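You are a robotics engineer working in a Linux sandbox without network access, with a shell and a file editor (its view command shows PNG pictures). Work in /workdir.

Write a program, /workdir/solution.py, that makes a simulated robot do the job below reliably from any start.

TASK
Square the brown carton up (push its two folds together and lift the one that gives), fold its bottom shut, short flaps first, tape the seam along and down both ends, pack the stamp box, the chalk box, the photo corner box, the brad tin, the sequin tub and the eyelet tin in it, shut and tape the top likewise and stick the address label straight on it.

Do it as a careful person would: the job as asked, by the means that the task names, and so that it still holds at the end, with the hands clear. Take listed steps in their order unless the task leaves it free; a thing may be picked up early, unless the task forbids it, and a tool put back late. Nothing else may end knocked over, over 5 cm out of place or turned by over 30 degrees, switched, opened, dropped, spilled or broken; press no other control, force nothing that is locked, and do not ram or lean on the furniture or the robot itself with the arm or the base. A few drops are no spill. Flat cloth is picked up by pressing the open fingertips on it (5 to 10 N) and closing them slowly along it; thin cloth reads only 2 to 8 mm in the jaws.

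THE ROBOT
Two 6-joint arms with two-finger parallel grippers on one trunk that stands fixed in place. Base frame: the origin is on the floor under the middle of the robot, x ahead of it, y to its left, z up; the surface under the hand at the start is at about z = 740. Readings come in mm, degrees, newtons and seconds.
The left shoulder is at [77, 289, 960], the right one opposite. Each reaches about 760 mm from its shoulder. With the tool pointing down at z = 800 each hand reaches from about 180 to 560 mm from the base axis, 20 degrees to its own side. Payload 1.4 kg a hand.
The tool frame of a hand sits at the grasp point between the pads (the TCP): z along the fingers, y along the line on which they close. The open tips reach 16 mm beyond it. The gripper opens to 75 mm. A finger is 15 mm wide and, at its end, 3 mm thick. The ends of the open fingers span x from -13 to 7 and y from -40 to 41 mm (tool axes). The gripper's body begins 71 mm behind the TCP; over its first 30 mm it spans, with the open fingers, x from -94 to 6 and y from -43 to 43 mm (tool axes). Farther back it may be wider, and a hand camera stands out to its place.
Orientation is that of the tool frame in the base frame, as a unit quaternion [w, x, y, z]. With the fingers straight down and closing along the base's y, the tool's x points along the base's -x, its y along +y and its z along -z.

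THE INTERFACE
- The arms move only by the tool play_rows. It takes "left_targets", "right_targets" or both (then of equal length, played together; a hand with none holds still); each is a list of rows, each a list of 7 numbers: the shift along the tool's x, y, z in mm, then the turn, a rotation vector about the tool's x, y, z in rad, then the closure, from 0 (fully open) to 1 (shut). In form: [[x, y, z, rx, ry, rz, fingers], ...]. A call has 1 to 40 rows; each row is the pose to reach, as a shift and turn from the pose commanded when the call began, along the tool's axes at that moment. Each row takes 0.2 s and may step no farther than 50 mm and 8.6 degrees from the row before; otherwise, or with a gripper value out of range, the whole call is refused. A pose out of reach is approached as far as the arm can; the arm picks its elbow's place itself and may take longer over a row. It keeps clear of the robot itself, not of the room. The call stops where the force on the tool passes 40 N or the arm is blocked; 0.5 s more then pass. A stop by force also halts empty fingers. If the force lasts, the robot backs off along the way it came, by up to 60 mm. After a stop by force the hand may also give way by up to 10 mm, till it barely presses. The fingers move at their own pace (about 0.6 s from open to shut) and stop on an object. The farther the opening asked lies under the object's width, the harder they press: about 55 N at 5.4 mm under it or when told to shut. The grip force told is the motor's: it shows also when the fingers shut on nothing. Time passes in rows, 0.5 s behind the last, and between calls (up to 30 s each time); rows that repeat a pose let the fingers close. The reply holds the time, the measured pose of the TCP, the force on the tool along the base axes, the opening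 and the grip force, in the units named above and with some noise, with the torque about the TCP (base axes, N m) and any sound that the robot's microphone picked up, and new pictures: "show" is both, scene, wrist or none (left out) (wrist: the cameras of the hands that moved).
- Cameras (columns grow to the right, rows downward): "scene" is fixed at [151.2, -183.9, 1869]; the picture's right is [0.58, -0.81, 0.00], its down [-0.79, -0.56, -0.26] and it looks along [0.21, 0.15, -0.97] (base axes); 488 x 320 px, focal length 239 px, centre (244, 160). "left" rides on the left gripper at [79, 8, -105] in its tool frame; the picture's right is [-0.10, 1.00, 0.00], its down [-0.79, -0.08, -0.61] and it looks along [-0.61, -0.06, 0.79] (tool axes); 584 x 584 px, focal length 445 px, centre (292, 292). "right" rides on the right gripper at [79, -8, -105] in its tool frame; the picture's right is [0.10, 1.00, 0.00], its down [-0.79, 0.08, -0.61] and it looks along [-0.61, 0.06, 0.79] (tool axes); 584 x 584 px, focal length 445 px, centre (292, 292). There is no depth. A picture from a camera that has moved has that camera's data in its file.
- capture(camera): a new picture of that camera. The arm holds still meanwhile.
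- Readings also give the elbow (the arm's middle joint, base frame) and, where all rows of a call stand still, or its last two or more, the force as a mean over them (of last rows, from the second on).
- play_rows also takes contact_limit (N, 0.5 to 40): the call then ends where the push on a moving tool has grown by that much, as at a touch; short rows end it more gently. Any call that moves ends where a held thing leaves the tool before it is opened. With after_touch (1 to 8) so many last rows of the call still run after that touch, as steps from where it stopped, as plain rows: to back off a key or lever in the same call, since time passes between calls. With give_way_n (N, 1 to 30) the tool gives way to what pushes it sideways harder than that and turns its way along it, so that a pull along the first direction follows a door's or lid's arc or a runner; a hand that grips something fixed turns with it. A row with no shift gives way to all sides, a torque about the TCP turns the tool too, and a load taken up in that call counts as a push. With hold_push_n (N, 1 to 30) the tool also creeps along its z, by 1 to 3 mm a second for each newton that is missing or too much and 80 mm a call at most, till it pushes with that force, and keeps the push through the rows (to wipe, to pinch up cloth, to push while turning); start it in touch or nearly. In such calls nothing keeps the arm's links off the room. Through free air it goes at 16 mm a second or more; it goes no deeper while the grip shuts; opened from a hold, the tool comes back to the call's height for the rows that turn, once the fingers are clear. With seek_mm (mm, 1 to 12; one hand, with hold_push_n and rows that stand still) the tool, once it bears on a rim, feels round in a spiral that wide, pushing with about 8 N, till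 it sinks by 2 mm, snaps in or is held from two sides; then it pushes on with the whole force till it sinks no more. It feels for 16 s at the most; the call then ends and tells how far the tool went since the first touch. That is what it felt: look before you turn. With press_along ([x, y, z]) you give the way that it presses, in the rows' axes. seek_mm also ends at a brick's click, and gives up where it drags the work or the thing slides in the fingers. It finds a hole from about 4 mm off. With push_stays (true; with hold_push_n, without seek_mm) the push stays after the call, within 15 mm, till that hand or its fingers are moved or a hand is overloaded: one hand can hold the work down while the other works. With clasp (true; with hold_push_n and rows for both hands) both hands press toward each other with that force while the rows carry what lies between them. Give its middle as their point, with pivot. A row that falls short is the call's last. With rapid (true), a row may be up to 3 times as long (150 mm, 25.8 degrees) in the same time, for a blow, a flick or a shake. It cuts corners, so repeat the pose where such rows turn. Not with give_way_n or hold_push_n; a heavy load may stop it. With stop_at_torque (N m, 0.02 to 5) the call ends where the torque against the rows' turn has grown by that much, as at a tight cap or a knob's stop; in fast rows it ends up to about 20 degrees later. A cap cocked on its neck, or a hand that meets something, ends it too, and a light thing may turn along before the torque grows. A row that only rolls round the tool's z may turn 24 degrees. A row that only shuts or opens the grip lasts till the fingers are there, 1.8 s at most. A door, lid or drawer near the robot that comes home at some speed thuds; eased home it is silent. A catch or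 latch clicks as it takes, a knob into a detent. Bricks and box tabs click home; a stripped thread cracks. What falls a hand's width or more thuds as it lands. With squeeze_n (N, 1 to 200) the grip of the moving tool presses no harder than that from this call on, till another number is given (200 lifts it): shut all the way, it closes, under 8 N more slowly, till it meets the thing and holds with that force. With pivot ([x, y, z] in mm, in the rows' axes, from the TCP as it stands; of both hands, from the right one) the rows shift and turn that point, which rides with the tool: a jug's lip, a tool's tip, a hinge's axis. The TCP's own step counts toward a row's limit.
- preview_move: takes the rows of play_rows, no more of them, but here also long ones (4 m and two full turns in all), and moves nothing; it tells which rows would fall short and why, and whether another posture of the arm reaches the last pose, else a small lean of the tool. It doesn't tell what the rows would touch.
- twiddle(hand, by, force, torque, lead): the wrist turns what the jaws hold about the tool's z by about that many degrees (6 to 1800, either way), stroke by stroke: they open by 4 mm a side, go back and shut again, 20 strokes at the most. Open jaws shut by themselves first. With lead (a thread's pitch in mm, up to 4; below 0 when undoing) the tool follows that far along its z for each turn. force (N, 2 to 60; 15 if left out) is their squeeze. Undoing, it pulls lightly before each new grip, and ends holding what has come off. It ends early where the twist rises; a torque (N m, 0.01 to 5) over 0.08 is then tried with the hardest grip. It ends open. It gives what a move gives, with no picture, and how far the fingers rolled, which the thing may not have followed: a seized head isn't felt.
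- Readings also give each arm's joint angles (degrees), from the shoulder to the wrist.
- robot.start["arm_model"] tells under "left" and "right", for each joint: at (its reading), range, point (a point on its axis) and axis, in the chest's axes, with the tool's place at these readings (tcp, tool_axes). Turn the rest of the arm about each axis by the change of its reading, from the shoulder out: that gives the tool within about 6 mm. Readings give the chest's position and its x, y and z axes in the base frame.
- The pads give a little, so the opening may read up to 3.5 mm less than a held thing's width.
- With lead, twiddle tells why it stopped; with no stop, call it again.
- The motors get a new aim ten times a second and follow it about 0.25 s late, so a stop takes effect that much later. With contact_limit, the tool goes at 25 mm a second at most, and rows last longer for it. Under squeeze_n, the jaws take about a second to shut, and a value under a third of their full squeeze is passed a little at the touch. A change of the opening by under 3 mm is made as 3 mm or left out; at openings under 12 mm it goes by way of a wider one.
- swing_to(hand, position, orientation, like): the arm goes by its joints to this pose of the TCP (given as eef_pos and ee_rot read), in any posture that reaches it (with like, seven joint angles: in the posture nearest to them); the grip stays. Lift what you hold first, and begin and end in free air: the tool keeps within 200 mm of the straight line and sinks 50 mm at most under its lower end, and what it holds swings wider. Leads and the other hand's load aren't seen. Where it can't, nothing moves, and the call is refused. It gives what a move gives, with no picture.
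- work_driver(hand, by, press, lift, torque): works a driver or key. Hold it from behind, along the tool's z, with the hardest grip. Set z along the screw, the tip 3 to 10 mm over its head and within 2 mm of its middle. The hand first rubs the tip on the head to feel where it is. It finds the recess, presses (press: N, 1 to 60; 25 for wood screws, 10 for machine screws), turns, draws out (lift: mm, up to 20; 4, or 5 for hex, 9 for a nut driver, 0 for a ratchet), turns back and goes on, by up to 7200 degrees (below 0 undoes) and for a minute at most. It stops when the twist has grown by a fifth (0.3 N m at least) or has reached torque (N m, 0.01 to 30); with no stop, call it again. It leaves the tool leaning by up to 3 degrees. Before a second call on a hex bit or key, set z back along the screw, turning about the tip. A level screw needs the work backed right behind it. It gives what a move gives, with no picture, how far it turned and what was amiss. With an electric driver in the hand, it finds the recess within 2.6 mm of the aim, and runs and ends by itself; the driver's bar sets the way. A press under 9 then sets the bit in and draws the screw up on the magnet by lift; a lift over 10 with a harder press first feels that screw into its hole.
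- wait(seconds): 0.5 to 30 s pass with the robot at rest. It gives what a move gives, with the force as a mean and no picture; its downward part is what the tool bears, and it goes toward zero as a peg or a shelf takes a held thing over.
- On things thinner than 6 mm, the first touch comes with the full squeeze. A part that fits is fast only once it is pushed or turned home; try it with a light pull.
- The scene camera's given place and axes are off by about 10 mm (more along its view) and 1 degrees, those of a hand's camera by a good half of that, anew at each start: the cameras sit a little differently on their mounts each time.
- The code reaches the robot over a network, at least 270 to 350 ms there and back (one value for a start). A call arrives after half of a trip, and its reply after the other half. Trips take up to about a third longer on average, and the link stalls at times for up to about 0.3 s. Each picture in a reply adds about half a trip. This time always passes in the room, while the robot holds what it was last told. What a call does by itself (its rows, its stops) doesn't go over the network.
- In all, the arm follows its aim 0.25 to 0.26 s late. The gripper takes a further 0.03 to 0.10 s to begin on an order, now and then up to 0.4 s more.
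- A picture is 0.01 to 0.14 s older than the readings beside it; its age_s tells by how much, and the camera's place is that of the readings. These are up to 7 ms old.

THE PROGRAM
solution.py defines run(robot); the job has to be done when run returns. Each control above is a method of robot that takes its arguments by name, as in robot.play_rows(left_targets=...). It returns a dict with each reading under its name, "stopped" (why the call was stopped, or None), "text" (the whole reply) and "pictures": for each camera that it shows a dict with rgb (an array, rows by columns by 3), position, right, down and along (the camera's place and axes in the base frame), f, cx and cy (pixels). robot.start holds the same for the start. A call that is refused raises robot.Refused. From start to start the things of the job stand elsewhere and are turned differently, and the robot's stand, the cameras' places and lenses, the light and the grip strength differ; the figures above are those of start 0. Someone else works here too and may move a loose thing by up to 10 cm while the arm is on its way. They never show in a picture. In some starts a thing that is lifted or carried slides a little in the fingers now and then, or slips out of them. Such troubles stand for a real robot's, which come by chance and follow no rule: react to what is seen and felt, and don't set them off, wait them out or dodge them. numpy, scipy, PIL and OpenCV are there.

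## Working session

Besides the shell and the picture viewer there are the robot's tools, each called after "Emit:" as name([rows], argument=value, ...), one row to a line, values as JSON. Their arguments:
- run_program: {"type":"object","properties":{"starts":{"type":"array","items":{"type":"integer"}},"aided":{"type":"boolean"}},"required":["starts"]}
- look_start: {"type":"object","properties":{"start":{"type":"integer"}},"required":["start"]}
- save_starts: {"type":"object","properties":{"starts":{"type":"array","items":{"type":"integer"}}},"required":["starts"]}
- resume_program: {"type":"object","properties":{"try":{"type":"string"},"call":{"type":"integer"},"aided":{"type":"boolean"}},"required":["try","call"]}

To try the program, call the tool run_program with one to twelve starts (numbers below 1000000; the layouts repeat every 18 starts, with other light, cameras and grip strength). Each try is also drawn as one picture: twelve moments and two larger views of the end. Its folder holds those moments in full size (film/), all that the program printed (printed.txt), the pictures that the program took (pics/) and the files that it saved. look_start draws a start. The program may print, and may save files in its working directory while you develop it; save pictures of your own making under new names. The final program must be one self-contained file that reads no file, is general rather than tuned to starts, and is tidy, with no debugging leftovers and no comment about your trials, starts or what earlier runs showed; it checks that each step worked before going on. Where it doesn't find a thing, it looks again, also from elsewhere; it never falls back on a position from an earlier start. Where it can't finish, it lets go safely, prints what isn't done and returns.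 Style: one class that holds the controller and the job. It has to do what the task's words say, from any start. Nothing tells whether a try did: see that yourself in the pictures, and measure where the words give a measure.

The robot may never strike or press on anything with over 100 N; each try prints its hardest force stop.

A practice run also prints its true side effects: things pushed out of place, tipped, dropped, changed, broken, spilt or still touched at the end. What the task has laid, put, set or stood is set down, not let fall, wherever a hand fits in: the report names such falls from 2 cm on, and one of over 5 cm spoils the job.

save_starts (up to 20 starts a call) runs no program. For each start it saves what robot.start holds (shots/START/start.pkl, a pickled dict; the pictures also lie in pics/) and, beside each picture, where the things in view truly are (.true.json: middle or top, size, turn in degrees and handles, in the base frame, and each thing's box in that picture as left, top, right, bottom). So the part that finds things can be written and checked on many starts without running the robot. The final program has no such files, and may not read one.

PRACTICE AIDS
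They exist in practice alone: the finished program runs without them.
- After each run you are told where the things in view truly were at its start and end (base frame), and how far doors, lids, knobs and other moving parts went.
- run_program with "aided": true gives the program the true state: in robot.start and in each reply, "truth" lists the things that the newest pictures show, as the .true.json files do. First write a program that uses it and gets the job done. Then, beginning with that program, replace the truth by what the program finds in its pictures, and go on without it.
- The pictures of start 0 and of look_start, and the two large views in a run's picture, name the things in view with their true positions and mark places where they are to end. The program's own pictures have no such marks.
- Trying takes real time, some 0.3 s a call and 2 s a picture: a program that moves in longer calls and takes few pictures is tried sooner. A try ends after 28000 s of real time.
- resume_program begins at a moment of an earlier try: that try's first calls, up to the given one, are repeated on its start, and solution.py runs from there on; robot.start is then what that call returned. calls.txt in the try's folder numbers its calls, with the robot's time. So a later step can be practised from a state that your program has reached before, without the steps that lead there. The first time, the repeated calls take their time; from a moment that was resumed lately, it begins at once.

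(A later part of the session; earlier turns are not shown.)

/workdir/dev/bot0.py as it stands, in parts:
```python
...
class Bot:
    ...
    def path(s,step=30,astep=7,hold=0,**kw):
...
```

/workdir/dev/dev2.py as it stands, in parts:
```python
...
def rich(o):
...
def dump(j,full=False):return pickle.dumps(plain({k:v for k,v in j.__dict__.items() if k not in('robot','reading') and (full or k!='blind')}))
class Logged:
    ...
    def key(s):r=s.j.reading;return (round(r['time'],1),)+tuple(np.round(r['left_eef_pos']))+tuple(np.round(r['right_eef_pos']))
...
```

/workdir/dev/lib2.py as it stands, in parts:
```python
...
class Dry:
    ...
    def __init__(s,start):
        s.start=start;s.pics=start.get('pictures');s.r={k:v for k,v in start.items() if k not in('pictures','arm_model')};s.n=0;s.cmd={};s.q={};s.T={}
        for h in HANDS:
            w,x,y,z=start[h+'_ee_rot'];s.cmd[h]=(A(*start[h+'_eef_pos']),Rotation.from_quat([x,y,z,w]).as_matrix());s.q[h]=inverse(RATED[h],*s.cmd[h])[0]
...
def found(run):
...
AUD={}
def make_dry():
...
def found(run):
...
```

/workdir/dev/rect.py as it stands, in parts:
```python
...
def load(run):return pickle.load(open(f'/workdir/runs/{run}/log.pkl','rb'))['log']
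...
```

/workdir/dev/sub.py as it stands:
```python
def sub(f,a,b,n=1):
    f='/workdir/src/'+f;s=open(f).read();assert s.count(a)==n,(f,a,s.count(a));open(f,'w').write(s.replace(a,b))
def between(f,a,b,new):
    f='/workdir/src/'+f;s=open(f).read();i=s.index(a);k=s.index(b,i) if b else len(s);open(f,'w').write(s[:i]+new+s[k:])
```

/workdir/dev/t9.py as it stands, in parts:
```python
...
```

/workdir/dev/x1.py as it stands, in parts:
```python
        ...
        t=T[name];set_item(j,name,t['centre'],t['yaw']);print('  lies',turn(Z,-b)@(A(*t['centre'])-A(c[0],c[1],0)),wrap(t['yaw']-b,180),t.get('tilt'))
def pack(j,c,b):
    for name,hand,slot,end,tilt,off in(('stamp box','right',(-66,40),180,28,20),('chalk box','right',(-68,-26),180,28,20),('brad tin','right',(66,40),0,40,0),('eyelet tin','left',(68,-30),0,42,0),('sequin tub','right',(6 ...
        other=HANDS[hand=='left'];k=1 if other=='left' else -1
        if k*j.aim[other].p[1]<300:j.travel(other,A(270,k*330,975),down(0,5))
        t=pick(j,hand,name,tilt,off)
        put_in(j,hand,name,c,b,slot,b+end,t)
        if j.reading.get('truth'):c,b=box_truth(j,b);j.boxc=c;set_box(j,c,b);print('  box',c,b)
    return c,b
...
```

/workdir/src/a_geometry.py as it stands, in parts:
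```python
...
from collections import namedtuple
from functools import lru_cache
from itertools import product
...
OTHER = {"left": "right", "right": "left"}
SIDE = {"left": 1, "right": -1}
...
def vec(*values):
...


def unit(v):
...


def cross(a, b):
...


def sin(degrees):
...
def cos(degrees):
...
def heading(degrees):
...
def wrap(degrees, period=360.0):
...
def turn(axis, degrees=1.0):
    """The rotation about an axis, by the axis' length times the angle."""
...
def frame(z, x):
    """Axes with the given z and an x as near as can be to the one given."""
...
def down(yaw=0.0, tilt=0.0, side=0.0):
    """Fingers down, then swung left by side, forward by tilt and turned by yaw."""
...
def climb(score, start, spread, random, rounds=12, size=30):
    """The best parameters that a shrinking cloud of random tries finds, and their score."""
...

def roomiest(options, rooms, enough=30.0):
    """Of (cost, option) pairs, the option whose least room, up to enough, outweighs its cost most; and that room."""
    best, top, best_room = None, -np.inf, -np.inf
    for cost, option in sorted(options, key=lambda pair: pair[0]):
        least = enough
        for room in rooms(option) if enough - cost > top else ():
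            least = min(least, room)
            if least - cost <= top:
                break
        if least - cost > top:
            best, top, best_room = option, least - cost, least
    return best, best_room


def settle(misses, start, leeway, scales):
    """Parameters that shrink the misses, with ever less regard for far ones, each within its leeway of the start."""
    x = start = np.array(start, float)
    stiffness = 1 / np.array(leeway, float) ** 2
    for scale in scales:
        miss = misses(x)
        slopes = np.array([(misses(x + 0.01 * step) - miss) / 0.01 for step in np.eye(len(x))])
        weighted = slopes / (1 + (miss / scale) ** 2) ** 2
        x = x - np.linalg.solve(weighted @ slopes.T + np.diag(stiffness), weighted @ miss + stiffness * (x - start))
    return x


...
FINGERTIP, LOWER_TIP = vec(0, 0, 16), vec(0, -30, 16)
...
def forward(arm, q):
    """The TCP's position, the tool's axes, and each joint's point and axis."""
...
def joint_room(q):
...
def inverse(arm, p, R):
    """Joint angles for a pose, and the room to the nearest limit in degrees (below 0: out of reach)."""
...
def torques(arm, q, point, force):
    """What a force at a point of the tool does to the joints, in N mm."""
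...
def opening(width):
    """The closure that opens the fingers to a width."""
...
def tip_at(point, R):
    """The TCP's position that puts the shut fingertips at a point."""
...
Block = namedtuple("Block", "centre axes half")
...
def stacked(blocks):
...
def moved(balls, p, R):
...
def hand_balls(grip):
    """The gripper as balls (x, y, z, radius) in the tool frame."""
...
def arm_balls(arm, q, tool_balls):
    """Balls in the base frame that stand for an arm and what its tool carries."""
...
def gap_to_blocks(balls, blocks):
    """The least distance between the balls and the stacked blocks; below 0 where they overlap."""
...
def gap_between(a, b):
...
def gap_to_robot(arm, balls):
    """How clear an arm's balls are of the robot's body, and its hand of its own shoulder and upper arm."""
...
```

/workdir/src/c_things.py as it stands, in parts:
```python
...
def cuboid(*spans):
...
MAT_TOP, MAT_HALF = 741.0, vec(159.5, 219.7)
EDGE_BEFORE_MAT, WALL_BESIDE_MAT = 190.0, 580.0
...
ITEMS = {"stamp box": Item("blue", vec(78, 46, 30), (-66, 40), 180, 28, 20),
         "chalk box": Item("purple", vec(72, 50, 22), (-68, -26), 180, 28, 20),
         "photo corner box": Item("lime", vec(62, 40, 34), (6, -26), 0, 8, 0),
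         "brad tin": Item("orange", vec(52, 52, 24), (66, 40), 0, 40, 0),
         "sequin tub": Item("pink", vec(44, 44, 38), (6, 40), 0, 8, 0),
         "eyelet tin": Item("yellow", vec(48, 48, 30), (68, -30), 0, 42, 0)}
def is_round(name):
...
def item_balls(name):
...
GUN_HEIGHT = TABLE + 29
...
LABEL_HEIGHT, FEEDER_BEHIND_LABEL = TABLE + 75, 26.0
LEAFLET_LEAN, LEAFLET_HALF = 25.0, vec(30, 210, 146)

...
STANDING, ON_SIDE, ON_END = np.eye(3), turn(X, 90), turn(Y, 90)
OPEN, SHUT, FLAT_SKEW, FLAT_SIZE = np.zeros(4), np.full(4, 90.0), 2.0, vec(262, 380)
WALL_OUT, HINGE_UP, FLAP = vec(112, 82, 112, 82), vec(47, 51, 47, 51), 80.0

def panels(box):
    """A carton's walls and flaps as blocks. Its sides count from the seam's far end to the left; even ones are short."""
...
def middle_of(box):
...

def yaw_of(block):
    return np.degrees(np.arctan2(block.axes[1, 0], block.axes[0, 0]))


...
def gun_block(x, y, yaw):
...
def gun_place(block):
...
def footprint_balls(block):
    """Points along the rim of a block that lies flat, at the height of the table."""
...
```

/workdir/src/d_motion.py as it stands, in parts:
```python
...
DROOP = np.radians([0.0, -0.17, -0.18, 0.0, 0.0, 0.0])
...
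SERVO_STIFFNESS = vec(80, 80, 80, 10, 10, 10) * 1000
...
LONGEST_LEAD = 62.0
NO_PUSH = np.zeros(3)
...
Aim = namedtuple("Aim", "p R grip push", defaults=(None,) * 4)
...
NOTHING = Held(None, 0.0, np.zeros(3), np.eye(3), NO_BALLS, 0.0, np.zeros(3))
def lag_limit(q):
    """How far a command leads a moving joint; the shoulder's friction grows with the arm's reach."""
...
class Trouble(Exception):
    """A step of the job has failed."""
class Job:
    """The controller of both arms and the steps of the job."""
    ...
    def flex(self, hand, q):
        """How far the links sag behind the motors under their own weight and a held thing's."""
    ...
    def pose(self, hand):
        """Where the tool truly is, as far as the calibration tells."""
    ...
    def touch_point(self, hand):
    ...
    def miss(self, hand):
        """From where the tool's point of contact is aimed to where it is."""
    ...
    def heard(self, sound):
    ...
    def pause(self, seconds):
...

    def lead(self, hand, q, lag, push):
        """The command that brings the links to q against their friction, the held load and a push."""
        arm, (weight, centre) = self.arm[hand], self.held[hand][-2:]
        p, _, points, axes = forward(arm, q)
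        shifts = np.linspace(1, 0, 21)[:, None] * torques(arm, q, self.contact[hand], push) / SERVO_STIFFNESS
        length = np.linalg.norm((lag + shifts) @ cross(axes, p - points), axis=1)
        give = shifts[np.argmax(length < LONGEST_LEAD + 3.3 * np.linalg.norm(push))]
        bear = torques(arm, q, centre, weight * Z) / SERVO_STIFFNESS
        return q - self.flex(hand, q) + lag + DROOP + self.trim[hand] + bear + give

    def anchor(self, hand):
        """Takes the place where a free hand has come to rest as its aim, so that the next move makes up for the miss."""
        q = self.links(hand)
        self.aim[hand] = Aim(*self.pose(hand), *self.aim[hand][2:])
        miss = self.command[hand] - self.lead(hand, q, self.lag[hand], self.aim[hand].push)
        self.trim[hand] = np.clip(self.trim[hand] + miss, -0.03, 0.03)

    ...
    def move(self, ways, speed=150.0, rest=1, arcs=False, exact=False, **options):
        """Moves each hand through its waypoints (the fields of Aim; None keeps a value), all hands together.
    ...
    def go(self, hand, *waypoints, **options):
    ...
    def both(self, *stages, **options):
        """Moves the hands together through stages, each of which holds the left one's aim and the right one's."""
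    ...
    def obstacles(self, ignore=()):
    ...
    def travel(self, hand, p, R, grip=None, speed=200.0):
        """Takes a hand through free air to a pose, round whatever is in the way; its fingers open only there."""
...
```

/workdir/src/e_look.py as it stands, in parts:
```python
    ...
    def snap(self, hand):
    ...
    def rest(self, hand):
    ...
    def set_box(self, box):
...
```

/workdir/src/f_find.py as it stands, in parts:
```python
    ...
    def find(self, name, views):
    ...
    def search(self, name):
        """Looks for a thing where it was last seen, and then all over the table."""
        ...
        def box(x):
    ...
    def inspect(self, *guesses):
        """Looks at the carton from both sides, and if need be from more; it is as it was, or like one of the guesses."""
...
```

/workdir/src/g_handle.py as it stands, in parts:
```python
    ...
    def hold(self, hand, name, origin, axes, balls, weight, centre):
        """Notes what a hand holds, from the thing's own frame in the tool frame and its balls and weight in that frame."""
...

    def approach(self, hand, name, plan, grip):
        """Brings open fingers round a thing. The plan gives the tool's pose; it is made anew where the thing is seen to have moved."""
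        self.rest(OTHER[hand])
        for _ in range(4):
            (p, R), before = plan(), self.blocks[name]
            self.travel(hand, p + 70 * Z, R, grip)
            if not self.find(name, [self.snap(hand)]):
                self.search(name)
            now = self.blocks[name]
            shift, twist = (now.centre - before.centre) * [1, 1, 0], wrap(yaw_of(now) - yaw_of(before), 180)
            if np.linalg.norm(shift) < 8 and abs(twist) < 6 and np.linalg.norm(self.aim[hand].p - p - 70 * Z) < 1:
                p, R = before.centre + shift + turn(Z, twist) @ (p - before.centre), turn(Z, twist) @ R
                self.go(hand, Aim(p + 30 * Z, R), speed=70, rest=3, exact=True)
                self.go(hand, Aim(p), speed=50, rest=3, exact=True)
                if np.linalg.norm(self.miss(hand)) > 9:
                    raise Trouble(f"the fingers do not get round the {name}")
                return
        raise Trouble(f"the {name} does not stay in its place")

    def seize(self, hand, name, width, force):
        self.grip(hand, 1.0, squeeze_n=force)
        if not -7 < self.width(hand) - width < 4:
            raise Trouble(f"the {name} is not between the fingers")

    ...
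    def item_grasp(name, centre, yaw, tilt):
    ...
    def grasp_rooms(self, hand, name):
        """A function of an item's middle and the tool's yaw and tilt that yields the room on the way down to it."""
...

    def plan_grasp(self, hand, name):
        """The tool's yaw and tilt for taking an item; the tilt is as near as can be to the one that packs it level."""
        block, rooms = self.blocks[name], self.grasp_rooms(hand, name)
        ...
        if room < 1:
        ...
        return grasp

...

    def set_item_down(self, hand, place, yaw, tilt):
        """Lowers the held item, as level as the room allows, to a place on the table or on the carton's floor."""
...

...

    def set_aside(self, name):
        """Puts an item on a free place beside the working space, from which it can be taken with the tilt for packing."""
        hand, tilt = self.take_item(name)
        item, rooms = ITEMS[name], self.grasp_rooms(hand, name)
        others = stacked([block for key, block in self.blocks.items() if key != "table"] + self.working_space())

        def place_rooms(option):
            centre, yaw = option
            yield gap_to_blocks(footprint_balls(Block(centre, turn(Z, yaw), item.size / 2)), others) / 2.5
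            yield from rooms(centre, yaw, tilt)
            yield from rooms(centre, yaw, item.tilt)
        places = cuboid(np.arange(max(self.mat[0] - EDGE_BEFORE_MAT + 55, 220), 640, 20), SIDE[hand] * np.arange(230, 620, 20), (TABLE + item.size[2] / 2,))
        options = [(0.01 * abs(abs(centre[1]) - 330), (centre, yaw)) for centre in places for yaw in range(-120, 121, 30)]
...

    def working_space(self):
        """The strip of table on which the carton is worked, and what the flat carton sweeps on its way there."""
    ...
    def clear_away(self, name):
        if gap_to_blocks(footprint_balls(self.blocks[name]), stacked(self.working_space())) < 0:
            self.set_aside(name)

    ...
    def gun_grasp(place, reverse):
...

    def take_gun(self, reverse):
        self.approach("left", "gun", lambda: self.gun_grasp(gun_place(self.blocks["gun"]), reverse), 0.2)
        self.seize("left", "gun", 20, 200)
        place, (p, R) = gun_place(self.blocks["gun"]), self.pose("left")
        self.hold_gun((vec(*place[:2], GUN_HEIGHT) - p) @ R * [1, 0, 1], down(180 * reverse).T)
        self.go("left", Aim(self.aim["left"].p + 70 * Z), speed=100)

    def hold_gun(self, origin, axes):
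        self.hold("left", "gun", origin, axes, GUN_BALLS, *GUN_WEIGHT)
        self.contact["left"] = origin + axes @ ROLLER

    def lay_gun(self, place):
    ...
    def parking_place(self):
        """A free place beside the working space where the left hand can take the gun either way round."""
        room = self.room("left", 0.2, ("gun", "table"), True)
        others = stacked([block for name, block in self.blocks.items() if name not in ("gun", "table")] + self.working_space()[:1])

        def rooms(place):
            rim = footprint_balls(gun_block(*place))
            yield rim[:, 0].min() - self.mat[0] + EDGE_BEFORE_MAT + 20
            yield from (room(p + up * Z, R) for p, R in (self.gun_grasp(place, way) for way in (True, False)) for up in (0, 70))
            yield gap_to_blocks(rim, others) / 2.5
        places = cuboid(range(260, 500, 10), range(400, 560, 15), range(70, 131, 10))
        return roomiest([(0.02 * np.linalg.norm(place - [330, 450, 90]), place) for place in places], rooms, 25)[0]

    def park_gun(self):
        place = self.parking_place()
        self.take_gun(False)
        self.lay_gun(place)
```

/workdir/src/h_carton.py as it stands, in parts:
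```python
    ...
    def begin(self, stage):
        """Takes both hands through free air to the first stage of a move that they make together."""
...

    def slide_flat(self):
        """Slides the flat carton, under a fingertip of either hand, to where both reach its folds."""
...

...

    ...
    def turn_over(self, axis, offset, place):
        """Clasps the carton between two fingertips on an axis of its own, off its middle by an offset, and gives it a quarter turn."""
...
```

View /workdir/v/a.png

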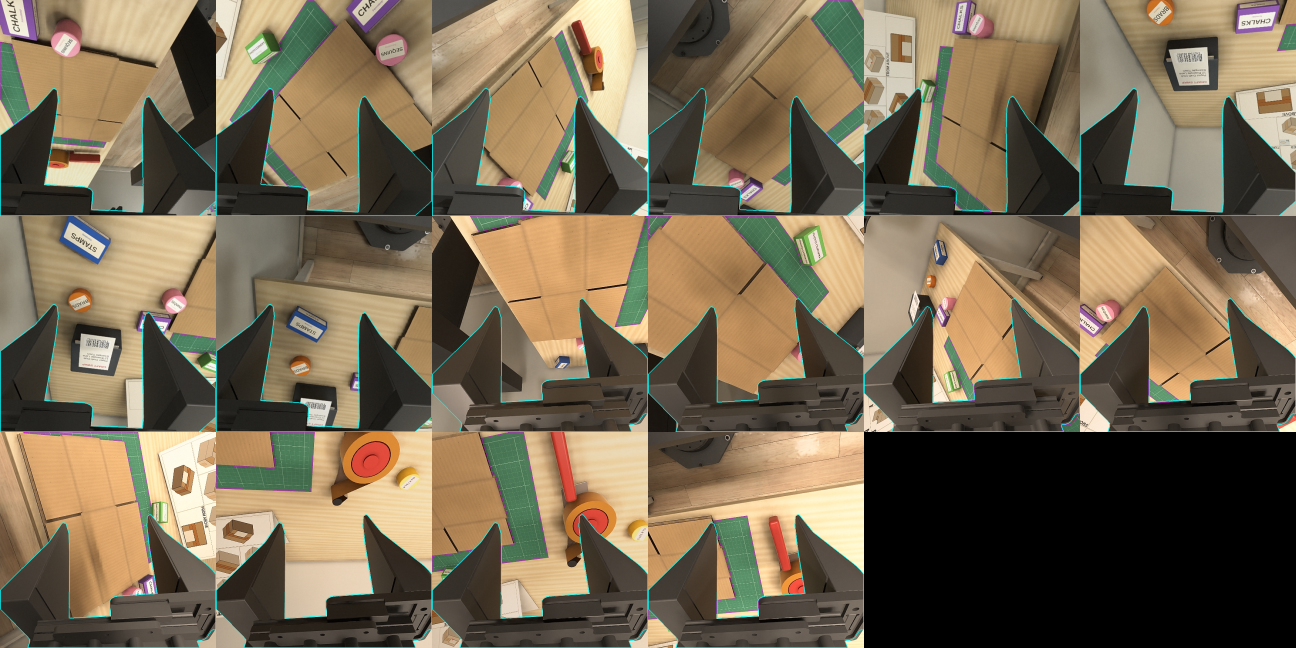

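```bash
cd /workdir/dev; sed -i 's/;ok\[ok\]=~j.blind.*$/;ok\&=uv[:,1]<430/' t9.py; python3 t9.py && echo done
```

```text
done
```

View /workdir/v/a.png

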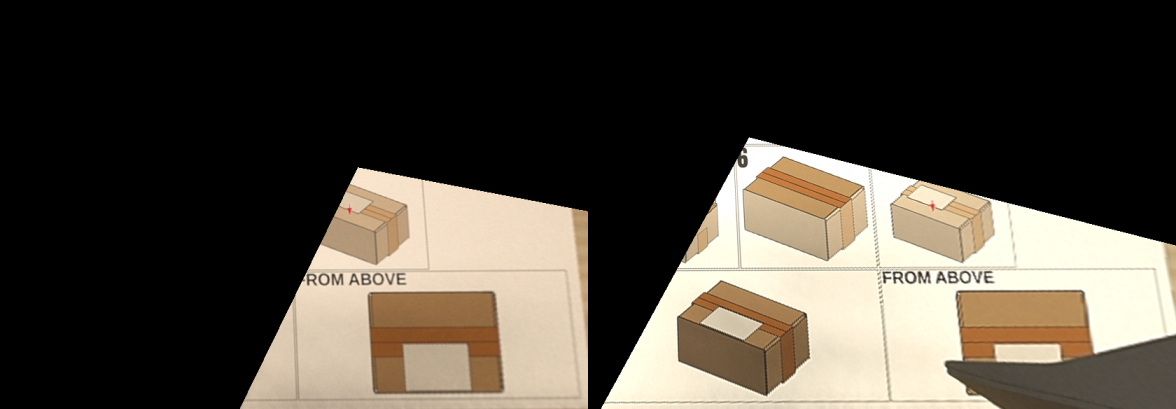

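```bash
cd /workdir/dev; python3 - <<'E'
from sub import *
between('a_geometry.py','def roomiest','def settle','''def roomiest(options, rooms, enough=30.0):
    """Of (cost, option) pairs, the option whose least room, up to enough, outweighs its cost most; and that room."""
    best, top, best_room = None, -np.inf, -np.inf
    for cost, option in sorted(options, key=lambda pair: pair[0]):
        least, worth = enough, enough - cost
        for room in rooms(option) if worth > top else ():
            least = min(least, room)
            worth = min(least, 6 * least - 20) - cost
            if worth <= top:
                break
        if worth > top:
            best, top, best_room = option, worth, least
    return best, best_room


''')
between('g_handle.py','    def approach','    def seize','''    def carrier(self, name):
        return next((hand for hand in HANDS if self.held[hand].name == name), None)

    def approach(self, name, plan, grip):
        """Brings open fingers round a thing. The plan gives the hand and its pose; it is made anew where the thing is seen to have moved."""
        if name not in self.blocks:
            self.search(name)
        for _ in range(4):
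            (hand, p, R), before = plan(), self.blocks[name]
            self.rest(OTHER[hand])
            self.travel(hand, p + 70 * Z, R, grip)
            if not self.find(name, [self.snap(hand)]):
                self.search(name)
            now = self.blocks[name]
            shift, twist = (now.centre - before.centre) * [1, 1, 0], wrap(yaw_of(now) - yaw_of(before), 180)
            if np.linalg.norm(shift) < 8 and abs(twist) < 6 and np.linalg.norm(self.aim[hand].p - p - 70 * Z) < 1:
                p, R = before.centre + shift + turn(Z, twist) @ (p - before.centre), turn(Z, twist) @ R
                self.go(hand, Aim(p + 30 * Z, R), speed=70, rest=3, exact=True)
                self.go(hand, Aim(p), speed=50, rest=3, exact=True)
                if np.linalg.norm(self.miss(hand)) > 9:
                    raise Trouble(f"the fingers do not get round the {name}")
                return hand
        raise Trouble(f"the {name} does not stay in its place")

''')
between('g_handle.py','    def plan_grasp','    def set_item_down','''    def plan_grasp(self, name, block):
        """The hand, yaw and tilt for taking an item, as near as can be to the tilt that packs it level; and their room."""
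        rooms = {hand: self.grasp_rooms(hand, name) for hand in HANDS}
        yaws = range(-180, 180, 10) if is_round(name) else (yaw_of(block), yaw_of(block) + 180)
        options = [(0.25 * abs(tilt - ITEMS[name].tilt) + 6 * (SIDE[hand] * (block.centre[1] - 100) < 0), (hand, yaw, tilt))
                   for hand in HANDS for yaw in yaws for tilt in range(-12, 61, 3)]
        return roomiest(options, lambda grasp: rooms[grasp[0]](block.centre, *grasp[1:]), 14)

    def table_room(self, name, block, spaces=()):
        """How clear a thing that lay like that would be of the others, of some spaces and of the table's edge."""
        rim, others = footprint_balls(block), [block for key, block in self.blocks.items() if key not in (name, "table")]
        return min(gap_to_blocks(rim, stacked([*others, *spaces])), rim[:, 0].min() - self.mat[0] + EDGE_BEFORE_MAT)

    def shift_item(self, name):
        """Drags an item under two fingertips to a place where the fingers can get round it."""
        block, grip = self.blocks[name], opening(14)
        rooms = {hand: self.room(hand, grip, (name,), True) for hand in HANDS}
        shifted = lambda shift: block._replace(centre=block.centre + shift)

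        def aim(yaw, tilt, shift, push=NO_PUSH):
            return Aim(tip_at(block.centre + block.half[2] * Z + shift, down(yaw, tilt)), down(yaw, tilt), grip, push)

        def plan_press(shift):
            options = [(0.1 * abs(tilt), (hand, yaw, tilt)) for hand in HANDS for yaw in range(-120, 121, 20) for tilt in range(-20, 46, 5)]
            return roomiest(options, lambda way: (rooms[way[0]](*aim(*way[1:], at)) for at in (0, shift, 45 * Z, shift + 45 * Z)), 14)

        def shift_rooms(shift):
            yield from (self.table_room(name, shifted(part * shift)) + 12 * (1 - part) for part in (1, 0.7, 0.4))
            yield self.plan_grasp(name, shifted(shift))[1]
            yield plan_press(shift)[1]
        options = [(0.04 * length, length * heading(way)) for length in (45, 70, 100, 130) for way in range(0, 360, 20)]
        shift, room = roomiest(options, shift_rooms, 14)
        if room < 1:
            raise Trouble(f"the {name} is out of reach")
        hand, *lean = plan_press(shift)[0]
        self.rest(OTHER[hand])
        self.travel(hand, *aim(*lean, 45 * Z)[:3])
        self.go(hand, aim(*lean, 4 * Z), aim(*lean, 0, -3 * Z), speed=60, exact=True)
        self.go(hand, *[aim(*lean, part * shift, unit(shift) - 3 * Z) for part in (0.2, 1)], speed=40, rest=2)
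        self.go(hand, aim(*lean, shift), aim(*lean, shift + 45 * Z), speed=80)
        self.blocks[name] = shifted(shift)
        self.search(name)

    def take_item(self, name):
        """Lifts an item, and gives the hand and its tilt."""
        def plan():
            if self.plan_grasp(name, self.blocks[name])[1] < 3:
                self.shift_item(name)
            (hand, *lean), room = self.plan_grasp(name, self.blocks[name])
            if room < 0:
                raise Trouble(f"the {name} is out of reach")
            return hand, *self.item_grasp(name, self.blocks[name].centre, *lean)
        hand, width = self.carrier(name), ITEMS[name].size[1]
        if not hand:
            hand = self.approach(name, plan, opening(width + 24))
            self.seize(hand, name, width, 25)
            p, R = self.pose(hand)
            axes = R.T @ frame(Z, cross(R[:, 1], Z))
            self.hold(hand, name, (self.blocks[name].centre - p) @ R * [1, 0, 1], axes, item_balls(name), 0.6, np.zeros(3))
            self.go(hand, Aim(self.aim[hand].p + 70 * Z), speed=100)
        return hand, np.degrees(np.arcsin(self.held[hand].axes[2, 0]))

''')
between('g_handle.py','        others = stacked([block for key, block in self.blocks.items() if key != "table"]','            yield from rooms(centre, yaw, tilt)','''
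        def place_rooms(option):
            centre, yaw = option
            yield self.table_room(name, Block(centre, turn(Z, yaw), item.size / 2), spaces) / 2.5
''')
sub('g_handle.py','item, rooms = ITEMS[name], self.grasp_rooms(hand, name)','item, rooms, spaces = ITEMS[name], self.grasp_rooms(hand, name), self.working_space()')
sub('g_handle.py','np.arange(max(self.mat[0] - EDGE_BEFORE_MAT + 55, 220), 640, 20), SIDE[hand] * np.arange(230, 620, 20)','range(220, 640, 20), SIDE[hand] * np.arange(230, 620, 20)')
sub('g_handle.py','        if gap_to_blocks(footprint_balls(self.blocks[name]), stacked(self.working_space())) < 0:','        if name not in self.blocks or gap_to_blocks(footprint_balls(self.blocks[name]), stacked(self.working_space())) < 0:')
between('g_handle.py','    def take_gun','    def hold_gun','''    def take_gun(self, reverse):
        if not self.carrier("gun"):
            self.approach("gun", lambda: ("left", *self.gun_grasp(gun_place(self.blocks["gun"]), reverse)), 0.2)
            self.seize("left", "gun", 20, 200)
            place, (p, R) = gun_place(self.blocks["gun"]), self.pose("left")
            self.hold_gun((vec(*place[:2], GUN_HEIGHT) - p) @ R * [1, 0, 1], down(180 * reverse).T)
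            self.go("left", Aim(self.aim["left"].p + 70 * Z), speed=100)

''')
between('g_handle.py','        others = stacked([block for name, block in self.blocks.items() if name not in ("gun"','    def park_gun','''
        def rooms(place):
            yield from (room(p + up * Z, R) for p, R in (self.gun_grasp(place, way) for way in (True, False)) for up in (0, 70))
            yield self.table_room("gun", gun_block(*place), self.working_space()[:1]) / 2.5 + 6
        places = cuboid(range(260, 500, 10), range(400, 560, 15), range(70, 131, 10))
        return roomiest([(0.02 * np.linalg.norm(place - [330, 450, 90]), place) for place in places], rooms, 25)[0]

''')
between('g_handle.py','    def park_gun',None,'''    def carry_gun(self, place):
        self.take_gun(False)
        self.lay_gun(place)
''')
E
cat > ../src/i_flaps.py <<'E'

    # --------------------------------------------------------------- the flaps

    def plan_pinch(self, sides, states):
        """How a hand can take one of some flaps by its faces and follow it through states of the carton.

        Gives the hand, a function for its aim in the state of a number, and the room that it has.
        """
        solids = [panels(state) for state in states]
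        clear = {hand: self.room(hand, 0.4, ("box",), True) for hand in HANDS}
        others = {side: [stacked([block for name, block in blocks.items() if not name.endswith(str(side))]) for blocks in solids] for side in sides}

        def aim(grasp, number, grip=1.0, back=0.0, press=0.0):
            _, side, yaw, tilt, along = grasp
            flap = solids[number][f"box upper {side}"]
            R = flap.axes @ down(yaw, tilt)
            return Aim(flap.centre + flap.axes @ vec(0, along * (flap.half[1] - 18), 15) - back * R[:, 2], R, grip, -press * Z)

        def rooms(grasp):
            for number, back in [(0, 60), (-1, 60)] + [(number, 0) for number in range(0, len(states), 2)]:
                p, R = aim(grasp, number, 1.0, back)[:2]
                yield clear[grasp[0]](p, R)
                yield 3 * gap_to_blocks(moved(hand_balls(0.4), p, R), others[grasp[1]][number])
        grasps = product(HANDS, sides, (-90, 90), (0, 15, 30, 45, 60), (-1, -0.6, -0.3, 0, 0.3, 0.6, 1))
        grasp, room = roomiest([(0.1 * abs(grasp[3] - 35) + 2.5 * abs(grasp[4]), grasp) for grasp in grasps], rooms, 40)
        return grasp[0], lambda *how: aim(grasp, *how), room

    def pinch(self, hand, aim, room):
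        if room < 0:
            raise Trouble("no hand reaches the flap")
        self.rest(OTHER[hand])
        self.contact[hand] = np.zeros(3)
        self.travel(hand, *aim(0, 0.4, 60)[:3])
        self.go(hand, aim(0, 0.4), speed=80, exact=True)
        self.grip(hand, 1.0, squeeze_n=200)
        if not 1.2 < self.width(hand) < 7:
            raise Trouble("the flap is not between the fingers")

    def unpinch(self, hand, aim):
        self.grip(hand, 0.5)
        self.go(hand, aim, speed=100)
        self.contact[hand] = FINGERTIP

    def drag(self, place):
        """Drags the standing carton by a long flap to a place; either end of its seam may come to point that way."""
        for _ in range(5):
            self.set_box(facing(self.box, place[2]))
            start = vec(*self.box[:3])
            if np.all(np.abs(place - start) < (12, 12, 4)):
                return
            for part in (1, 0.5):
                states = [self.box._replace(x=x, y=y, yaw=yaw) for x, y, yaw in np.linspace(start, start + part * (place - start), 9)]
                hand, aim, room = self.plan_pinch((1, 3), states)
                if room > 10:
                    break
            self.pinch(hand, aim, room)
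            self.doubts = states[4::4]
            self.go(hand, *[aim(number) for number in range(1, 9)], speed=70, rest=2)
            self.set_box(states[-1])
            self.unpinch(hand, aim(8, 0.5, 60))
            self.inspect()
        raise Trouble("the carton does not follow the fingers")

    def crease(self, sides):
        """Bends flaps half way in, one by one, while pressing the carton down; after that they fold without pushing it away."""
        fresh = [side for side in sides if self.box.upper[side] < 8]
        for side in fresh:
            states = [folded(self.box, [side], angle) for angle in np.linspace(self.box.upper[side], 45, 7)]
            hand, aim, room = self.plan_pinch([side], states)
            self.pinch(hand, aim, room)
            self.set_box(folded(self.box, [side], 18))
            self.go(hand, *[aim(number, 1.0, 0, 5) for number in range(7)], speed=60, rest=3)
            self.go(hand, aim(4, 1.0, 0, 3), aim(2), speed=60)
            self.unpinch(hand, aim(2, 0.5, 60))
        if fresh:
            self.inspect()
        if min(self.box.upper[sides]) < 8:
            raise Trouble("a flap has not taken its crease")

    def flap_aim(self, side, angle, R, radius, off=0.0, push=0.0):
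        """Shut fingertips on the outer face of a flap that is folded by an angle."""
        flap = panels(folded(self.box, [side], angle))[f"box upper {side}"]
        return Aim(tip_at(flap.centre + flap.axes @ vec(4 + off, 0, radius - FLAP / 2), R), R, 1.0, -push * flap.axes[:, 0])

    def fold_short_flaps(self):
        """Bends both short flaps far into the carton and keeps them there till they have set."""
        self.set_box(facing(self.box, -75))
        if np.any(np.abs(vec(*self.box[:3]) - self.work_place(-75)) > (25, 30, 22)):
            self.drag(self.work_place(-75))
        self.crease([0, 2])

        def aim(hand, angle, off=0.0):
            lean = np.interp(angle, (0, 90, 150), (50, 35, 22))
            R = turn(Z, self.box.yaw + 90) @ frame(vec(0.1, -SIDE[hand] * sin(lean), -cos(lean)), SIDE[hand] * Y)
            return self.flap_aim(1 + SIDE[hand], angle, R, 58, off)
        stage = lambda *how: [aim(hand, *how) for hand in HANDS]
        self.begin([aim(hand, self.box.upper[1 + SIDE[hand]] - 8, 18) for hand in HANDS])
        self.doubts = [folded(self.box, [0, 2], 85)]
        self.both(*[stage(angle) for angle in np.linspace(min(self.box.upper[::2]) - 8, 150, 11)], speed=80, rest=2, exact=True)
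        self.pause(60)
        self.both(*[stage(angle) for angle in np.linspace(150, 75, 5)], speed=80)
        self.move({hand: [Aim(self.aim[hand].p - 40 * SIDE[hand] * heading(self.box.yaw) + 90 * Z)] for hand in HANDS}, speed=100)
        self.inspect(*self.doubts, self.box)
        if min(self.box.upper[::2]) < 60:
            raise Trouble("the short flaps spring back too far")

    def fold_long_flaps(self):
        """Brings the carton to where it will be taped, and presses both long flaps shut; they stay more than half folded."""
        if max(self.box.upper[1::2]) < 8:
            self.drag(self.plan_taping()[:3])
        self.crease([1, 3])

        def aim(hand, angle, push=0.0, off=0.0):
            R = down(self.box.yaw, 25 if hand == "left" else 40, -SIDE[hand] * np.interp(angle, (0, 90), (40, 30)))
            return self.flap_aim(2 - SIDE[hand], angle, R, 66, off, push)
        stages = lambda *steps: [[aim(hand, *step) for hand in HANDS] for step in steps]
        first = min(self.box.upper[1::2]) - 8
        self.begin(*stages((first, 0, 25)))
        self.doubts = [folded(self.box, [1, 3], 53)]
        self.both(*stages((first,), (first + 15, 2), *[(angle, 4.5) for angle in np.linspace(first + 30, 90, 5)]), speed=40, rest=2)
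        self.pause(10)
        self.both(*stages((70, 3), (45,), (30,)), speed=60)
        self.move({hand: [Aim(self.aim[hand].p + 30 * SIDE[hand] * heading(self.box.yaw + 90) + 70 * Z)] for hand in HANDS}, speed=100)
        self.inspect(*self.doubts, self.box)
        if min(self.box.upper[1::2]) < 42:
            raise Trouble("the long flaps spring back too far")
E
python3 - <<'E'
import sys;sys.path.insert(0,'/workdir/dev')
from sub import *
sub('c_things.py','def yaw_of(block):','''def folded(box, sides, angle):
    return box._replace(upper=np.where(np.isin(range(4), sides), angle, box.upper))


def facing(box, yaw):
    """The same standing carton, told with that end of its seam as the far one which points more nearly a given way."""
    near = yaw + wrap(box.yaw - yaw, 180)
    places = 2 * (cos(near - box.yaw) < 0)
    return box._replace(yaw=near, upper=np.roll(box.upper, places), lower=np.roll(box.lower, places))


def top_of(box):
    return middle_of(box) + 53 * Z


def yaw_of(block):''')
sub('h_carton.py','''    def slide_flat(self):''','''    def work_place(self, yaw):
        return vec(max(392, self.mat[0] - EDGE_BEFORE_MAT + 100), 12, yaw)

    def slide_flat(self):''')
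between('d_motion.py','    def lead(','    def anchor','''    def give(self, hand, q, lag, push):
        """The share of a push for which the command may lead the tool without counting as blocked, and that lead."""
        p, _, points, axes = forward(self.arm[hand], q)
        shares, shift = np.linspace(1, 0, 21), torques(self.arm[hand], q, self.contact[hand], push) / SERVO_STIFFNESS
        lengths = np.linalg.norm((lag + np.outer(shares, shift)) @ cross(axes, p - points), axis=1)
        share = shares[np.argmax(lengths < LONGEST_LEAD + 3.3 * np.linalg.norm(push))]
        return share, share * shift

    def lead(self, hand, q, lag, push):
        """The command that brings the links to q against their friction, the held load and a push."""
        weight, centre = self.held[hand][-2:]
        bear = torques(self.arm[hand], q, centre, weight * Z) / SERVO_STIFFNESS
        return q - self.flex(hand, q) + lag + DROOP + self.trim[hand] + bear + self.give(hand, q, lag, push)[1]

''')
E
```

```text
(no output)
```

```bash
cd /workdir/dev; cat > ../src/j_tape.py <<'E'

    # ---------------------------------------------------------------- the tape

    def taping_aims(self, box, hold_at, hold_yaw, hold_tilt):
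        """Functions for the aims of the left hand, by where the gun's roller is along the seam and over the top,
        and of the right hand, which holds the flaps down and later braces the near end."""
        top, seam = top_of(box), heading(box.yaw)

        def roll(along, up, pitch, push=0.0, press=0.0):
            R = turn(Z, box.yaw) @ turn(-Y, pitch) @ turn(X, -90) @ self.held["left"].axes.T
            return Aim(top + along * seam + up * Z - R @ self.contact["left"], R, 1.0, push * seam - press * Z)

        def hold(up, press=0.0, grip=0.0, pull=0.0):
            R = down(box.yaw + hold_yaw, hold_tilt)
            return Aim(tip_at(top + hold_at * seam + up * Z, R), R, grip, -pull * seam - press * Z)

        def brace(out, push=0.0):
            R = down(box.yaw + 25, 55)
            return Aim(tip_at(top - (114 + out) * seam - 40 * Z, R), R, 1.0, push * seam)
        return roll, hold, brace

    def pushing(self, hand, aim, blocks):
        """For an aim: the arm's room, its balls as it stands and as it is commanded, and the share of the push that it can give."""
        arm = self.arm[hand]
        q, reach = inverse(arm, aim.p, aim.R)
        share, give = self.give(hand, q, lag_limit(q) * np.sign(torques(arm, q, self.contact[hand], aim.push)), aim.push)
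        balls, led = arm_balls(arm, q, np.vstack([hand_balls(aim.grip), self.held[hand].balls])), arm_balls(arm, q + give, hand_balls(aim.grip))
        room = min(2 * reach, 2 * joint_room(q + give), gap_to_robot(arm, balls), gap_to_robot(arm, led), gap_to_blocks(balls, blocks))
        return room, balls, led, share

    def plan_taping(self, starts, leeway):
        """The carton's place, within a leeway of some starts; where and how the right hand holds it; and the gun's first pitch."""
        blocks = self.obstacles(("box",))

        def score(x):
            box, pitch = self.box._replace(x=x[0], y=x[1], yaw=x[2]), x[6]
            roll, hold, brace = self.taping_aims(box, *x[3:6])
            holder, bracer = self.pushing("right", hold(4, 12, 0.4), blocks), self.pushing("right", brace(12, 3), blocks)
            rooms = [25, holder[0], bracer[0], 50 * holder[3] - 22, self.table_room("box", Block(top_of(box), turn(Z, x[2]), vec(114, 84, 0)), slack=45)]
            near = (-145, -46, pitch), (-126, -46, pitch, 7), (-126, 6, pitch, 3), (-80, 12, pitch, 0, 7)
            far = (126, 10, -128, 0, 5), (126, -15, -147, -6), (126, -46, -147, -6), (150, -46, -122)
            for (_, theirs, led, _), steps in ((holder, near), (bracer, far)):
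                for room, balls, own, _ in (self.pushing("left", roll(*step), blocks) for step in steps):
                    rooms += [room, gap_between(balls, theirs) - 10, gap_between(own, led) - 45]
            awkward = np.maximum([abs(x[4]) - 55, x[3] - 80, 15 - x[3], x[5] - 62, -88 - pitch, pitch + 70], 0).sum()
            return min(rooms) - awkward - 0.03 * np.linalg.norm(x[:3] - self.work_place(22))
        spread = (leeway, 1.5 * leeway, 0.4 * leeway, 20, 12, 8, 6)
        best, room = max((climb(score, (*start, 45, 45, 50, -80), spread, self.random, 16, 25) for start in starts), key=lambda found: found[1])
        if room < -8:
            raise Trouble("there is no room for taping")
        return best

    def taping_place(self):
        twin = copy(self)
        twin.held, twin.contact, twin.blocks = dict(self.held), dict(self.contact), dict(self.blocks)
        twin.hold_gun(vec(-25, 0, -9), down(180).T)
        return twin.plan_taping([self.work_place(18), self.work_place(35) + 45 * Y], 25)[:3]

    def run_tape(self):
        """Rolls tape up the near end, along the seam and down the far end, and cuts it there."""
        self.take_gun(True)
        *_, hold_at, hold_yaw, hold_tilt, pitch = self.plan_taping([self.box[:3]], 0)
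        roll, hold, brace = self.taping_aims(self.box, hold_at, hold_yaw, hold_tilt)
        seam, slow = heading(self.box.yaw), dict(speed=30, rest=2)
        roller = lambda: (self.touch_point("left") - top_of(self.box)) @ turn(Z, self.box.yaw)
        self.travel("left", *roll(-150, -46, pitch)[:3])
        self.travel("right", *hold(75)[:3])
        self.go("right", hold(40, 2), hold(20, 7), hold(10, 9), hold(4, 11, 0.4), speed=60, rest=4)
        self.go("left", roll(-138, -46, pitch), speed=40, rest=3, exact=True)
        self.both((roll(-124, -46, pitch), hold(4, 11, 0.4)), (roll(-124, -46, pitch, 7), hold(4, 11, 0.4, 3)), speed=30, rest=3)
        x, y, _ = vec(*self.box[:3]) + (roller()[0] + 121) * seam
        self.set_box(self.box._replace(x=x, y=y, upper=SHUT))
        roll, _, brace = self.taping_aims(self.box, hold_at, hold_yaw, hold_tilt)
        self.go("left", roll(-121, -28, pitch, 6), roll(-121, -10, pitch, 4), **slow)
        for up in (4, 10, 16, 22):
            self.go("left", roll(-121, up, pitch, 2.5), **slow)
            if roller()[0] > -116 and roller()[2] > 4:
                break
        self.both((roll(-105, 12, pitch, 1, 4), hold(4, 11, 0.4)), (roll(-90, 12, pitch, 1, 7), hold(4, 9, 0.4)),
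                  (roll(-70, 12, -90, 1, 8), hold(4, 7, 0.4)), **slow)
        self.go("right", hold(4, 5, 0.4), hold(10, 0, 0.4), hold(110, 0, 0.4), speed=60, rest=3)
        self.rest("right")
        self.go("left", roll(-20, 12, -105, 1, 8), roll(40, 12, -122, 1, 8), roll(85, 12, -128, 0, 8), speed=40, rest=2)
        self.travel("right", *brace(45)[:3])
        for along in (100, 110, 118, 126, 132):
            self.go("left", roll(along, 10, -128, 0, 5.5), **slow)
            if roller()[2] < 2:
                break
        self.both((roll(126, -12, -147, -3, 1.5), brace(0, 3)), (roll(124, -18, -147, -6.5, 1.5), brace(0, 6.5)), **slow)
        self.go("left", roll(124, -48, -147, -6.5, 1), **slow)
        self.both((roll(124, -48, -147, -3), brace(0, 3)), **slow)
        for pitch in range(-142, -100, 5):
            self.go("left", roll(124, -48, pitch, -3), **slow)
            if self.heard("snap"):
                break
        self.both((roll(124, -48, pitch), brace(0)), (roll(152, -48, pitch), brace(30)), speed=60)

    def tape_seam(self):
        self.run_tape()
        self.rest("right")
        self.lay_gun(self.parking_place())
        self.inspect()
E
cat > ../src/k_pack.py <<'E'

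    # -------------------------------------------------------------- the packing

    def turn_upright(self):
        """Tips the carton twice, from bottom up to bottom down."""
        self.set_box(facing(self.box, 0))
        while self.box.lower[1] < 45:
            self.turn_over(Y, vec(0, 0, -9.5), self.work_place(0))
            if self.box.tipped[2, 2] < -0.5:
                self.set_box(self.box._replace(tipped=STANDING, upper=OPEN, lower=SHUT))

    def pack(self, name):
        item = ITEMS[name]
        if name in self.blocks:
            (_, _, tilt), room = self.plan_grasp(name, self.blocks[name])
            if room > 3 and abs(tilt - item.tilt) > 12:
                self.set_aside(name)
        hand, tilt = self.take_item(name)
        slot = vec(self.box.x, self.box.y, CARTON_FLOOR) + turn(Z, self.box.yaw) @ vec(*item.slot, 0)
        self.set_item_down(hand, slot, self.box.yaw + item.facing, tilt)
E
cat > ../src/l_label.py <<'E'

    # --------------------------------------------------------------- the label

    @staticmethod
    def label_aim(point, yaw, pitch, swing, roll, grip=1.0):
        """Fingertips at a point, one over the other, on a label that points along a yaw."""
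        R = turn(Z, yaw) @ turn(Y, pitch) @ turn(Z, swing) @ frame(X, roll * Y)
        return Aim(tip_at(point, R), R, grip, NO_PUSH)

    def peeling_aims(self, pitch, swing, roll):
        x, y, yaw = self.label
        lip = vec(x, y, LABEL_HEIGHT) - 33 * heading(yaw)
        return lambda along, up, grip=1.0: self.label_aim(lip + along * heading(yaw) + up * Z, yaw, pitch, swing, roll, grip)

    def laying_aims(self, across, swing, roll):
        middle, yaw = top_of(self.box) + across * heading(self.box.yaw + 90), self.box.yaw
        return lambda along, up, grip=1.0: self.label_aim(middle + along * heading(yaw) + up * Z, yaw, 30, swing, roll, grip)

    def plan_label(self):
        """The pitch for taking the label, the flap to lay it on, and the hand's swing and roll for both."""
        room, over_box = self.room("right", 0.4, ("feeder",), True), self.room("right", 1.0, ("box",), True)

        def rooms(option):
            pitch, across, *hold = option
            peel, lay = self.peeling_aims(pitch, *hold), self.laying_aims(across, *hold)
            yield from (room(*peel(*step)) for step in ((-5, 0), (-45, 0), (-65, 100)))
            yield from (over_box(*lay(*step)) for step in ((-35, 110), (-40, 7), (-100, 30)))
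        options = product(range(20, 61, 5), (-37, 37), range(-45, 46, 5), (-1, 1))
        option, room = roomiest([(0.3 * abs(way[0] - 25) + 0.25 * abs(way[2]) + 0.03 * way[1], way) for way in options], rooms, 20)
        if room < 0:
            raise Trouble("the label is out of reach")
        return option

    def stick_label(self):
        self.set_box(facing(self.box, 20))
        self.rest("left")
        self.search("feeder")
        pitch, across, *hold = self.plan_label()
        peel, lay = self.peeling_aims(pitch, *hold), self.laying_aims(across, *hold)
        self.travel("right", *peel(-45, 0, 0.4)[:3])
        self.go("right", peel(-28, 0, 0.4), speed=60, rest=3, exact=True)
        self.go("right", peel(-5, 0, 0.4), speed=40, rest=3, exact=True)
        self.grip("right", 1.0, squeeze_n=200)
        self.go("right", peel(-15, 15), peel(-42, 50), peel(-65, 100), speed=30, rest=3)
        R = self.aim["right"].R
        self.hold("right", "label", FINGERTIP, R.T @ turn(Z, self.label[2]) @ turn(Y, pitch), LABEL_BALLS, 0.0, np.zeros(3))
        self.travel("right", *lay(-35, 110)[:3])
        self.held["right"] = NOTHING
        self.go("right", lay(-30, 75), speed=50, rest=3, exact=True)
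        self.go("right", lay(-26, 55), lay(-33, 35), lay(-39, 18), lay(-40, 7), speed=40, rest=2)
        self.dab(35, across)
        self.go("right", lay(-40, 9, 0.85), rest=4)
        self.go("right", lay(-60, 8, 0.85), lay(-80, 10, 0.85), lay(-100, 30, 0.85), speed=30, rest=2)
        self.rest("right")
        for along, side in product((-42, 0, 42), (-20, 20)):
            self.go("left", Aim(push=NO_PUSH), Aim(self.aim["left"].p + 30 * Z), speed=100)
            self.dab(along, across + side)
        self.go("left", Aim(push=NO_PUSH), Aim(self.aim["left"].p + 50 * Z), speed=100)

    def dab(self, along, across):
        """Presses the left fingertips on a point of the carton's top."""
        point, room = top_of(self.box) + turn(Z, self.box.yaw) @ vec(along, across, 0), self.room("left", 0.8, ("box",))
        aim = lambda lean, up, press=0.0: Aim(tip_at(point + up * Z, down(*lean)), down(*lean), 0.8, -press * Z)
        options = [(0.1 * abs(yaw + 40) + 0.2 * abs(tilt - 30), (yaw, tilt)) for yaw in range(-100, 41, 10) for tilt in range(0, 56, 5)]
        lean = roomiest(options, lambda lean: (room(*aim(lean, up)) for up in (0, 30)), 45)[0]
        self.travel("left", *aim(lean, 30)[:3])
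        self.go("left", aim(lean, 4), aim(lean, 0, 5), speed=50, rest=3, exact=True)
E
python3 - <<'E'
import sys;sys.path.insert(0,'/workdir/dev')
from sub import *
sub('a_geometry.py','from functools','from copy import copy\nfrom functools')
sub('i_flaps.py','self.plan_taping()[:3]','self.taping_place()')
sub('g_handle.py','''spaces=()):
        """How clear a thing that lay like that would be of the others, of some spaces and of the table's edge."""
        rim, others = footprint_balls(block), [block for key, block in self.blocks.items() if key not in (name, "table")]
        return min(gap_to_blocks(rim, stacked([*others, *spaces])), rim[:, 0].min() - self.mat[0] + EDGE_BEFORE_MAT)''','''spaces=(), slack=0.0):
        """How clear a thing that lay like that would be of the others, of some spaces and, with some slack, of the table's edge."""
        rim, others = footprint_balls(block), [block for key, block in self.blocks.items() if not key.startswith((name, "table"))]
        return min(gap_to_blocks(rim, stacked([*others, *spaces])), rim[:, 0].min() - self.mat[0] + EDGE_BEFORE_MAT + slack)''')
sub('c_things.py','LEAFLET_LEAN,','LABEL_BALLS = np.array([(x, y, z, 12) for x, z in ((20, 0), (45, -10), (65, -25), (80, -45)) for y in (-28, 0, 28)])\nLEAFLET_LEAN,')
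sub('c_things.py','WALL_OUT, HINGE_UP, FLAP = vec(112, 82, 112, 82), vec(47, 51, 47, 51), 80.0','HINGE_UP, FLAP, CARTON_FLOOR = vec(47, 51, 47, 51), 80.0, MAT_TOP + 8')
s=open('/workdir/src/y_job.py').read()
s+='''
    def steps(self):
        """The job's steps in their order, each with what it is called and its arguments."""
        closing = lambda end: [(f"folding the {end}'s short flaps", self.fold_short_flaps), (f"folding the {end}'s long flaps", self.fold_long_flaps),
                               (f"taping the {end}", self.tape_seam)]
        return [("finding the things", self.find_things), ("moving the tape gun aside", self.park_gun),
                *[(f"moving the {name} aside", self.clear_away, name) for name in ITEMS],
                ("squaring the carton up", self.square_up), ("standing it bottom up", self.stand_up), *closing("bottom"),
                ("turning it upright", self.turn_upright), ("turning it for packing", self.turn_for_packing),
                *[(f"packing the {name}", self.pack, name) for name in ITEMS], *closing("top"),
                ("sticking the label on", self.stick_label), ("putting the tape gun back", self.return_gun)]
'''
open('/workdir/src/y_job.py','w').write(s)
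s=open('/workdir/src/g_handle.py').read()
s=s[:s.index('    def carry_gun')]+'''    def park_gun(self):
        self.take_gun(False)
        self.lay_gun(self.parking_place())

    def return_gun(self):
        self.take_gun(False)
        self.lay_gun(self.gun_home)
'''
open('/workdir/src/g_handle.py','w').write(s)
open('/workdir/src/h_carton.py','a').write('''
    def stand_up(self):
        if self.box.tipped[2, 2] < 0.5:
            self.turn_over(-X, vec(0, 3, 25), self.work_place(-90))
''')
sub('k_pack.py','    def pack(','''    def turn_for_packing(self):
        self.drag(self.work_place(-60))

    def pack(''')
E
cat > t2.py <<'E'
exec(open('lib2.py').read())
J=[(r,found(int(r))) for r in sys.argv[3:]];make_dry();a,b=int(sys.argv[1]),int(sys.argv[2])
Job.pinch.__globals__['DRY']=1;_w=Job.width;Job.width=lambda j,h:max(_w(j,h),3)
def srch(j,n):pass
Job.search=srch
_pt=Job.plan_taping
def pt(j,s,l):
    _c=climb;R=[]
    def c(*a):r=_c(*a);R.append(r[1]);return r
    globals()['climb']=c
    try:x=_pt(j,s,l)
    finally:globals()['climb']=_c
    if l:NOTE.append(f'tape{x.round()} r{max(R):.0f}'.replace('.','').replace('  ',' '))
    return x
Job.plan_taping=pt
for nm in('shift_item','set_aside'):
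    def w(f,nm=nm):
        def g(j,n):NOTE.append(nm[:5]+':'+n[:2]);return f(j,n)
        return g
    setattr(Job,nm,w(getattr(Job,nm)))
_pl=Job.plan_label
def pl(j):o=_pl(j);NOTE.append(f'label{o}');return o
Job.plan_label=pl
for r,j in J:
    NOTE=[];t0=time.time()
    for i,(tag,f,*args) in enumerate(j.steps()):
        if i==0:continue
        fn=f'cache/dry{r}_{i}.pkl'
        if i<a:continue
        if i==a and a>1:
            st,rd,cmd,q=pickle.load(open(fn,'rb'));j.__dict__.update(rich(pickle.loads(st)));j.reading=rd;j.robot.r=dict(rd);j.robot.cmd=cmd;j.robot.q=q
        pickle.dump((dump(j),{k:v for k,v in j.reading.items() if k not in('pictures','arm_model')},j.robot.cmd,j.robot.q),open(fn,'wb'))
        if i>b:break
        AUD.clear()
        try:f(*args);e=''
        except Trouble as x:e=' TROUBLE '+str(x)
        low={k[:5]:round(v) for k,v in AUD.items() if v<(1 if k=='joint' else 4 if k in ITEMS or k in('gun','feeder') else 8) and not(args and k==args[0]) and not(k=='gun' and 'gun' in f.__name__+tag or k=='gun' and 'tap' in tag) and not(k=='feeder' and 'label' in tag)}
        if low or e:NOTE.append(f"<{i} {f.__name__[:12]} {low or ''}{e}>".replace("'",''))
        if e:break
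    print(r,*NOTE,f"{j.reading['time']:.0f}s cpu{time.time()-t0:.0f}",flush=True)
E
export OMP_NUM_THREADS=1; (python3 t2.py 1 30 10 0 1 > /tmp/a.txt 2>&1 & python3 t2.py 1 30 15 5 3 > /tmp/b.txt 2>&1; wait); cat /tmp/a.txt /tmp/b.txt
```

```text
10 set_a:st set_a:ch <10 fold_short_f  TROUBLE no hand reaches the flap> 287s cpu9
0 set_a:st set_a:ch set_a:ph <10 fold_short_f  TROUBLE no hand reaches the flap> 316s cpu9
1 <1 park_gun {robot: 4} TROUBLE the left hand cannot reach [249. 254. 781.]> 85s cpu0
15 <10 fold_short_f  TROUBLE no hand reaches the flap> 235s cpu7
5 set_a:ph set_a:ey <8 square_up {gun: -4, eyele: 4}> <10 fold_short_f  TROUBLE no hand reaches the flap> 291s cpu8
3 set_a:ch shift:ch <10 fold_short_f  TROUBLE no hand reaches the flap> 281s cpu7
```

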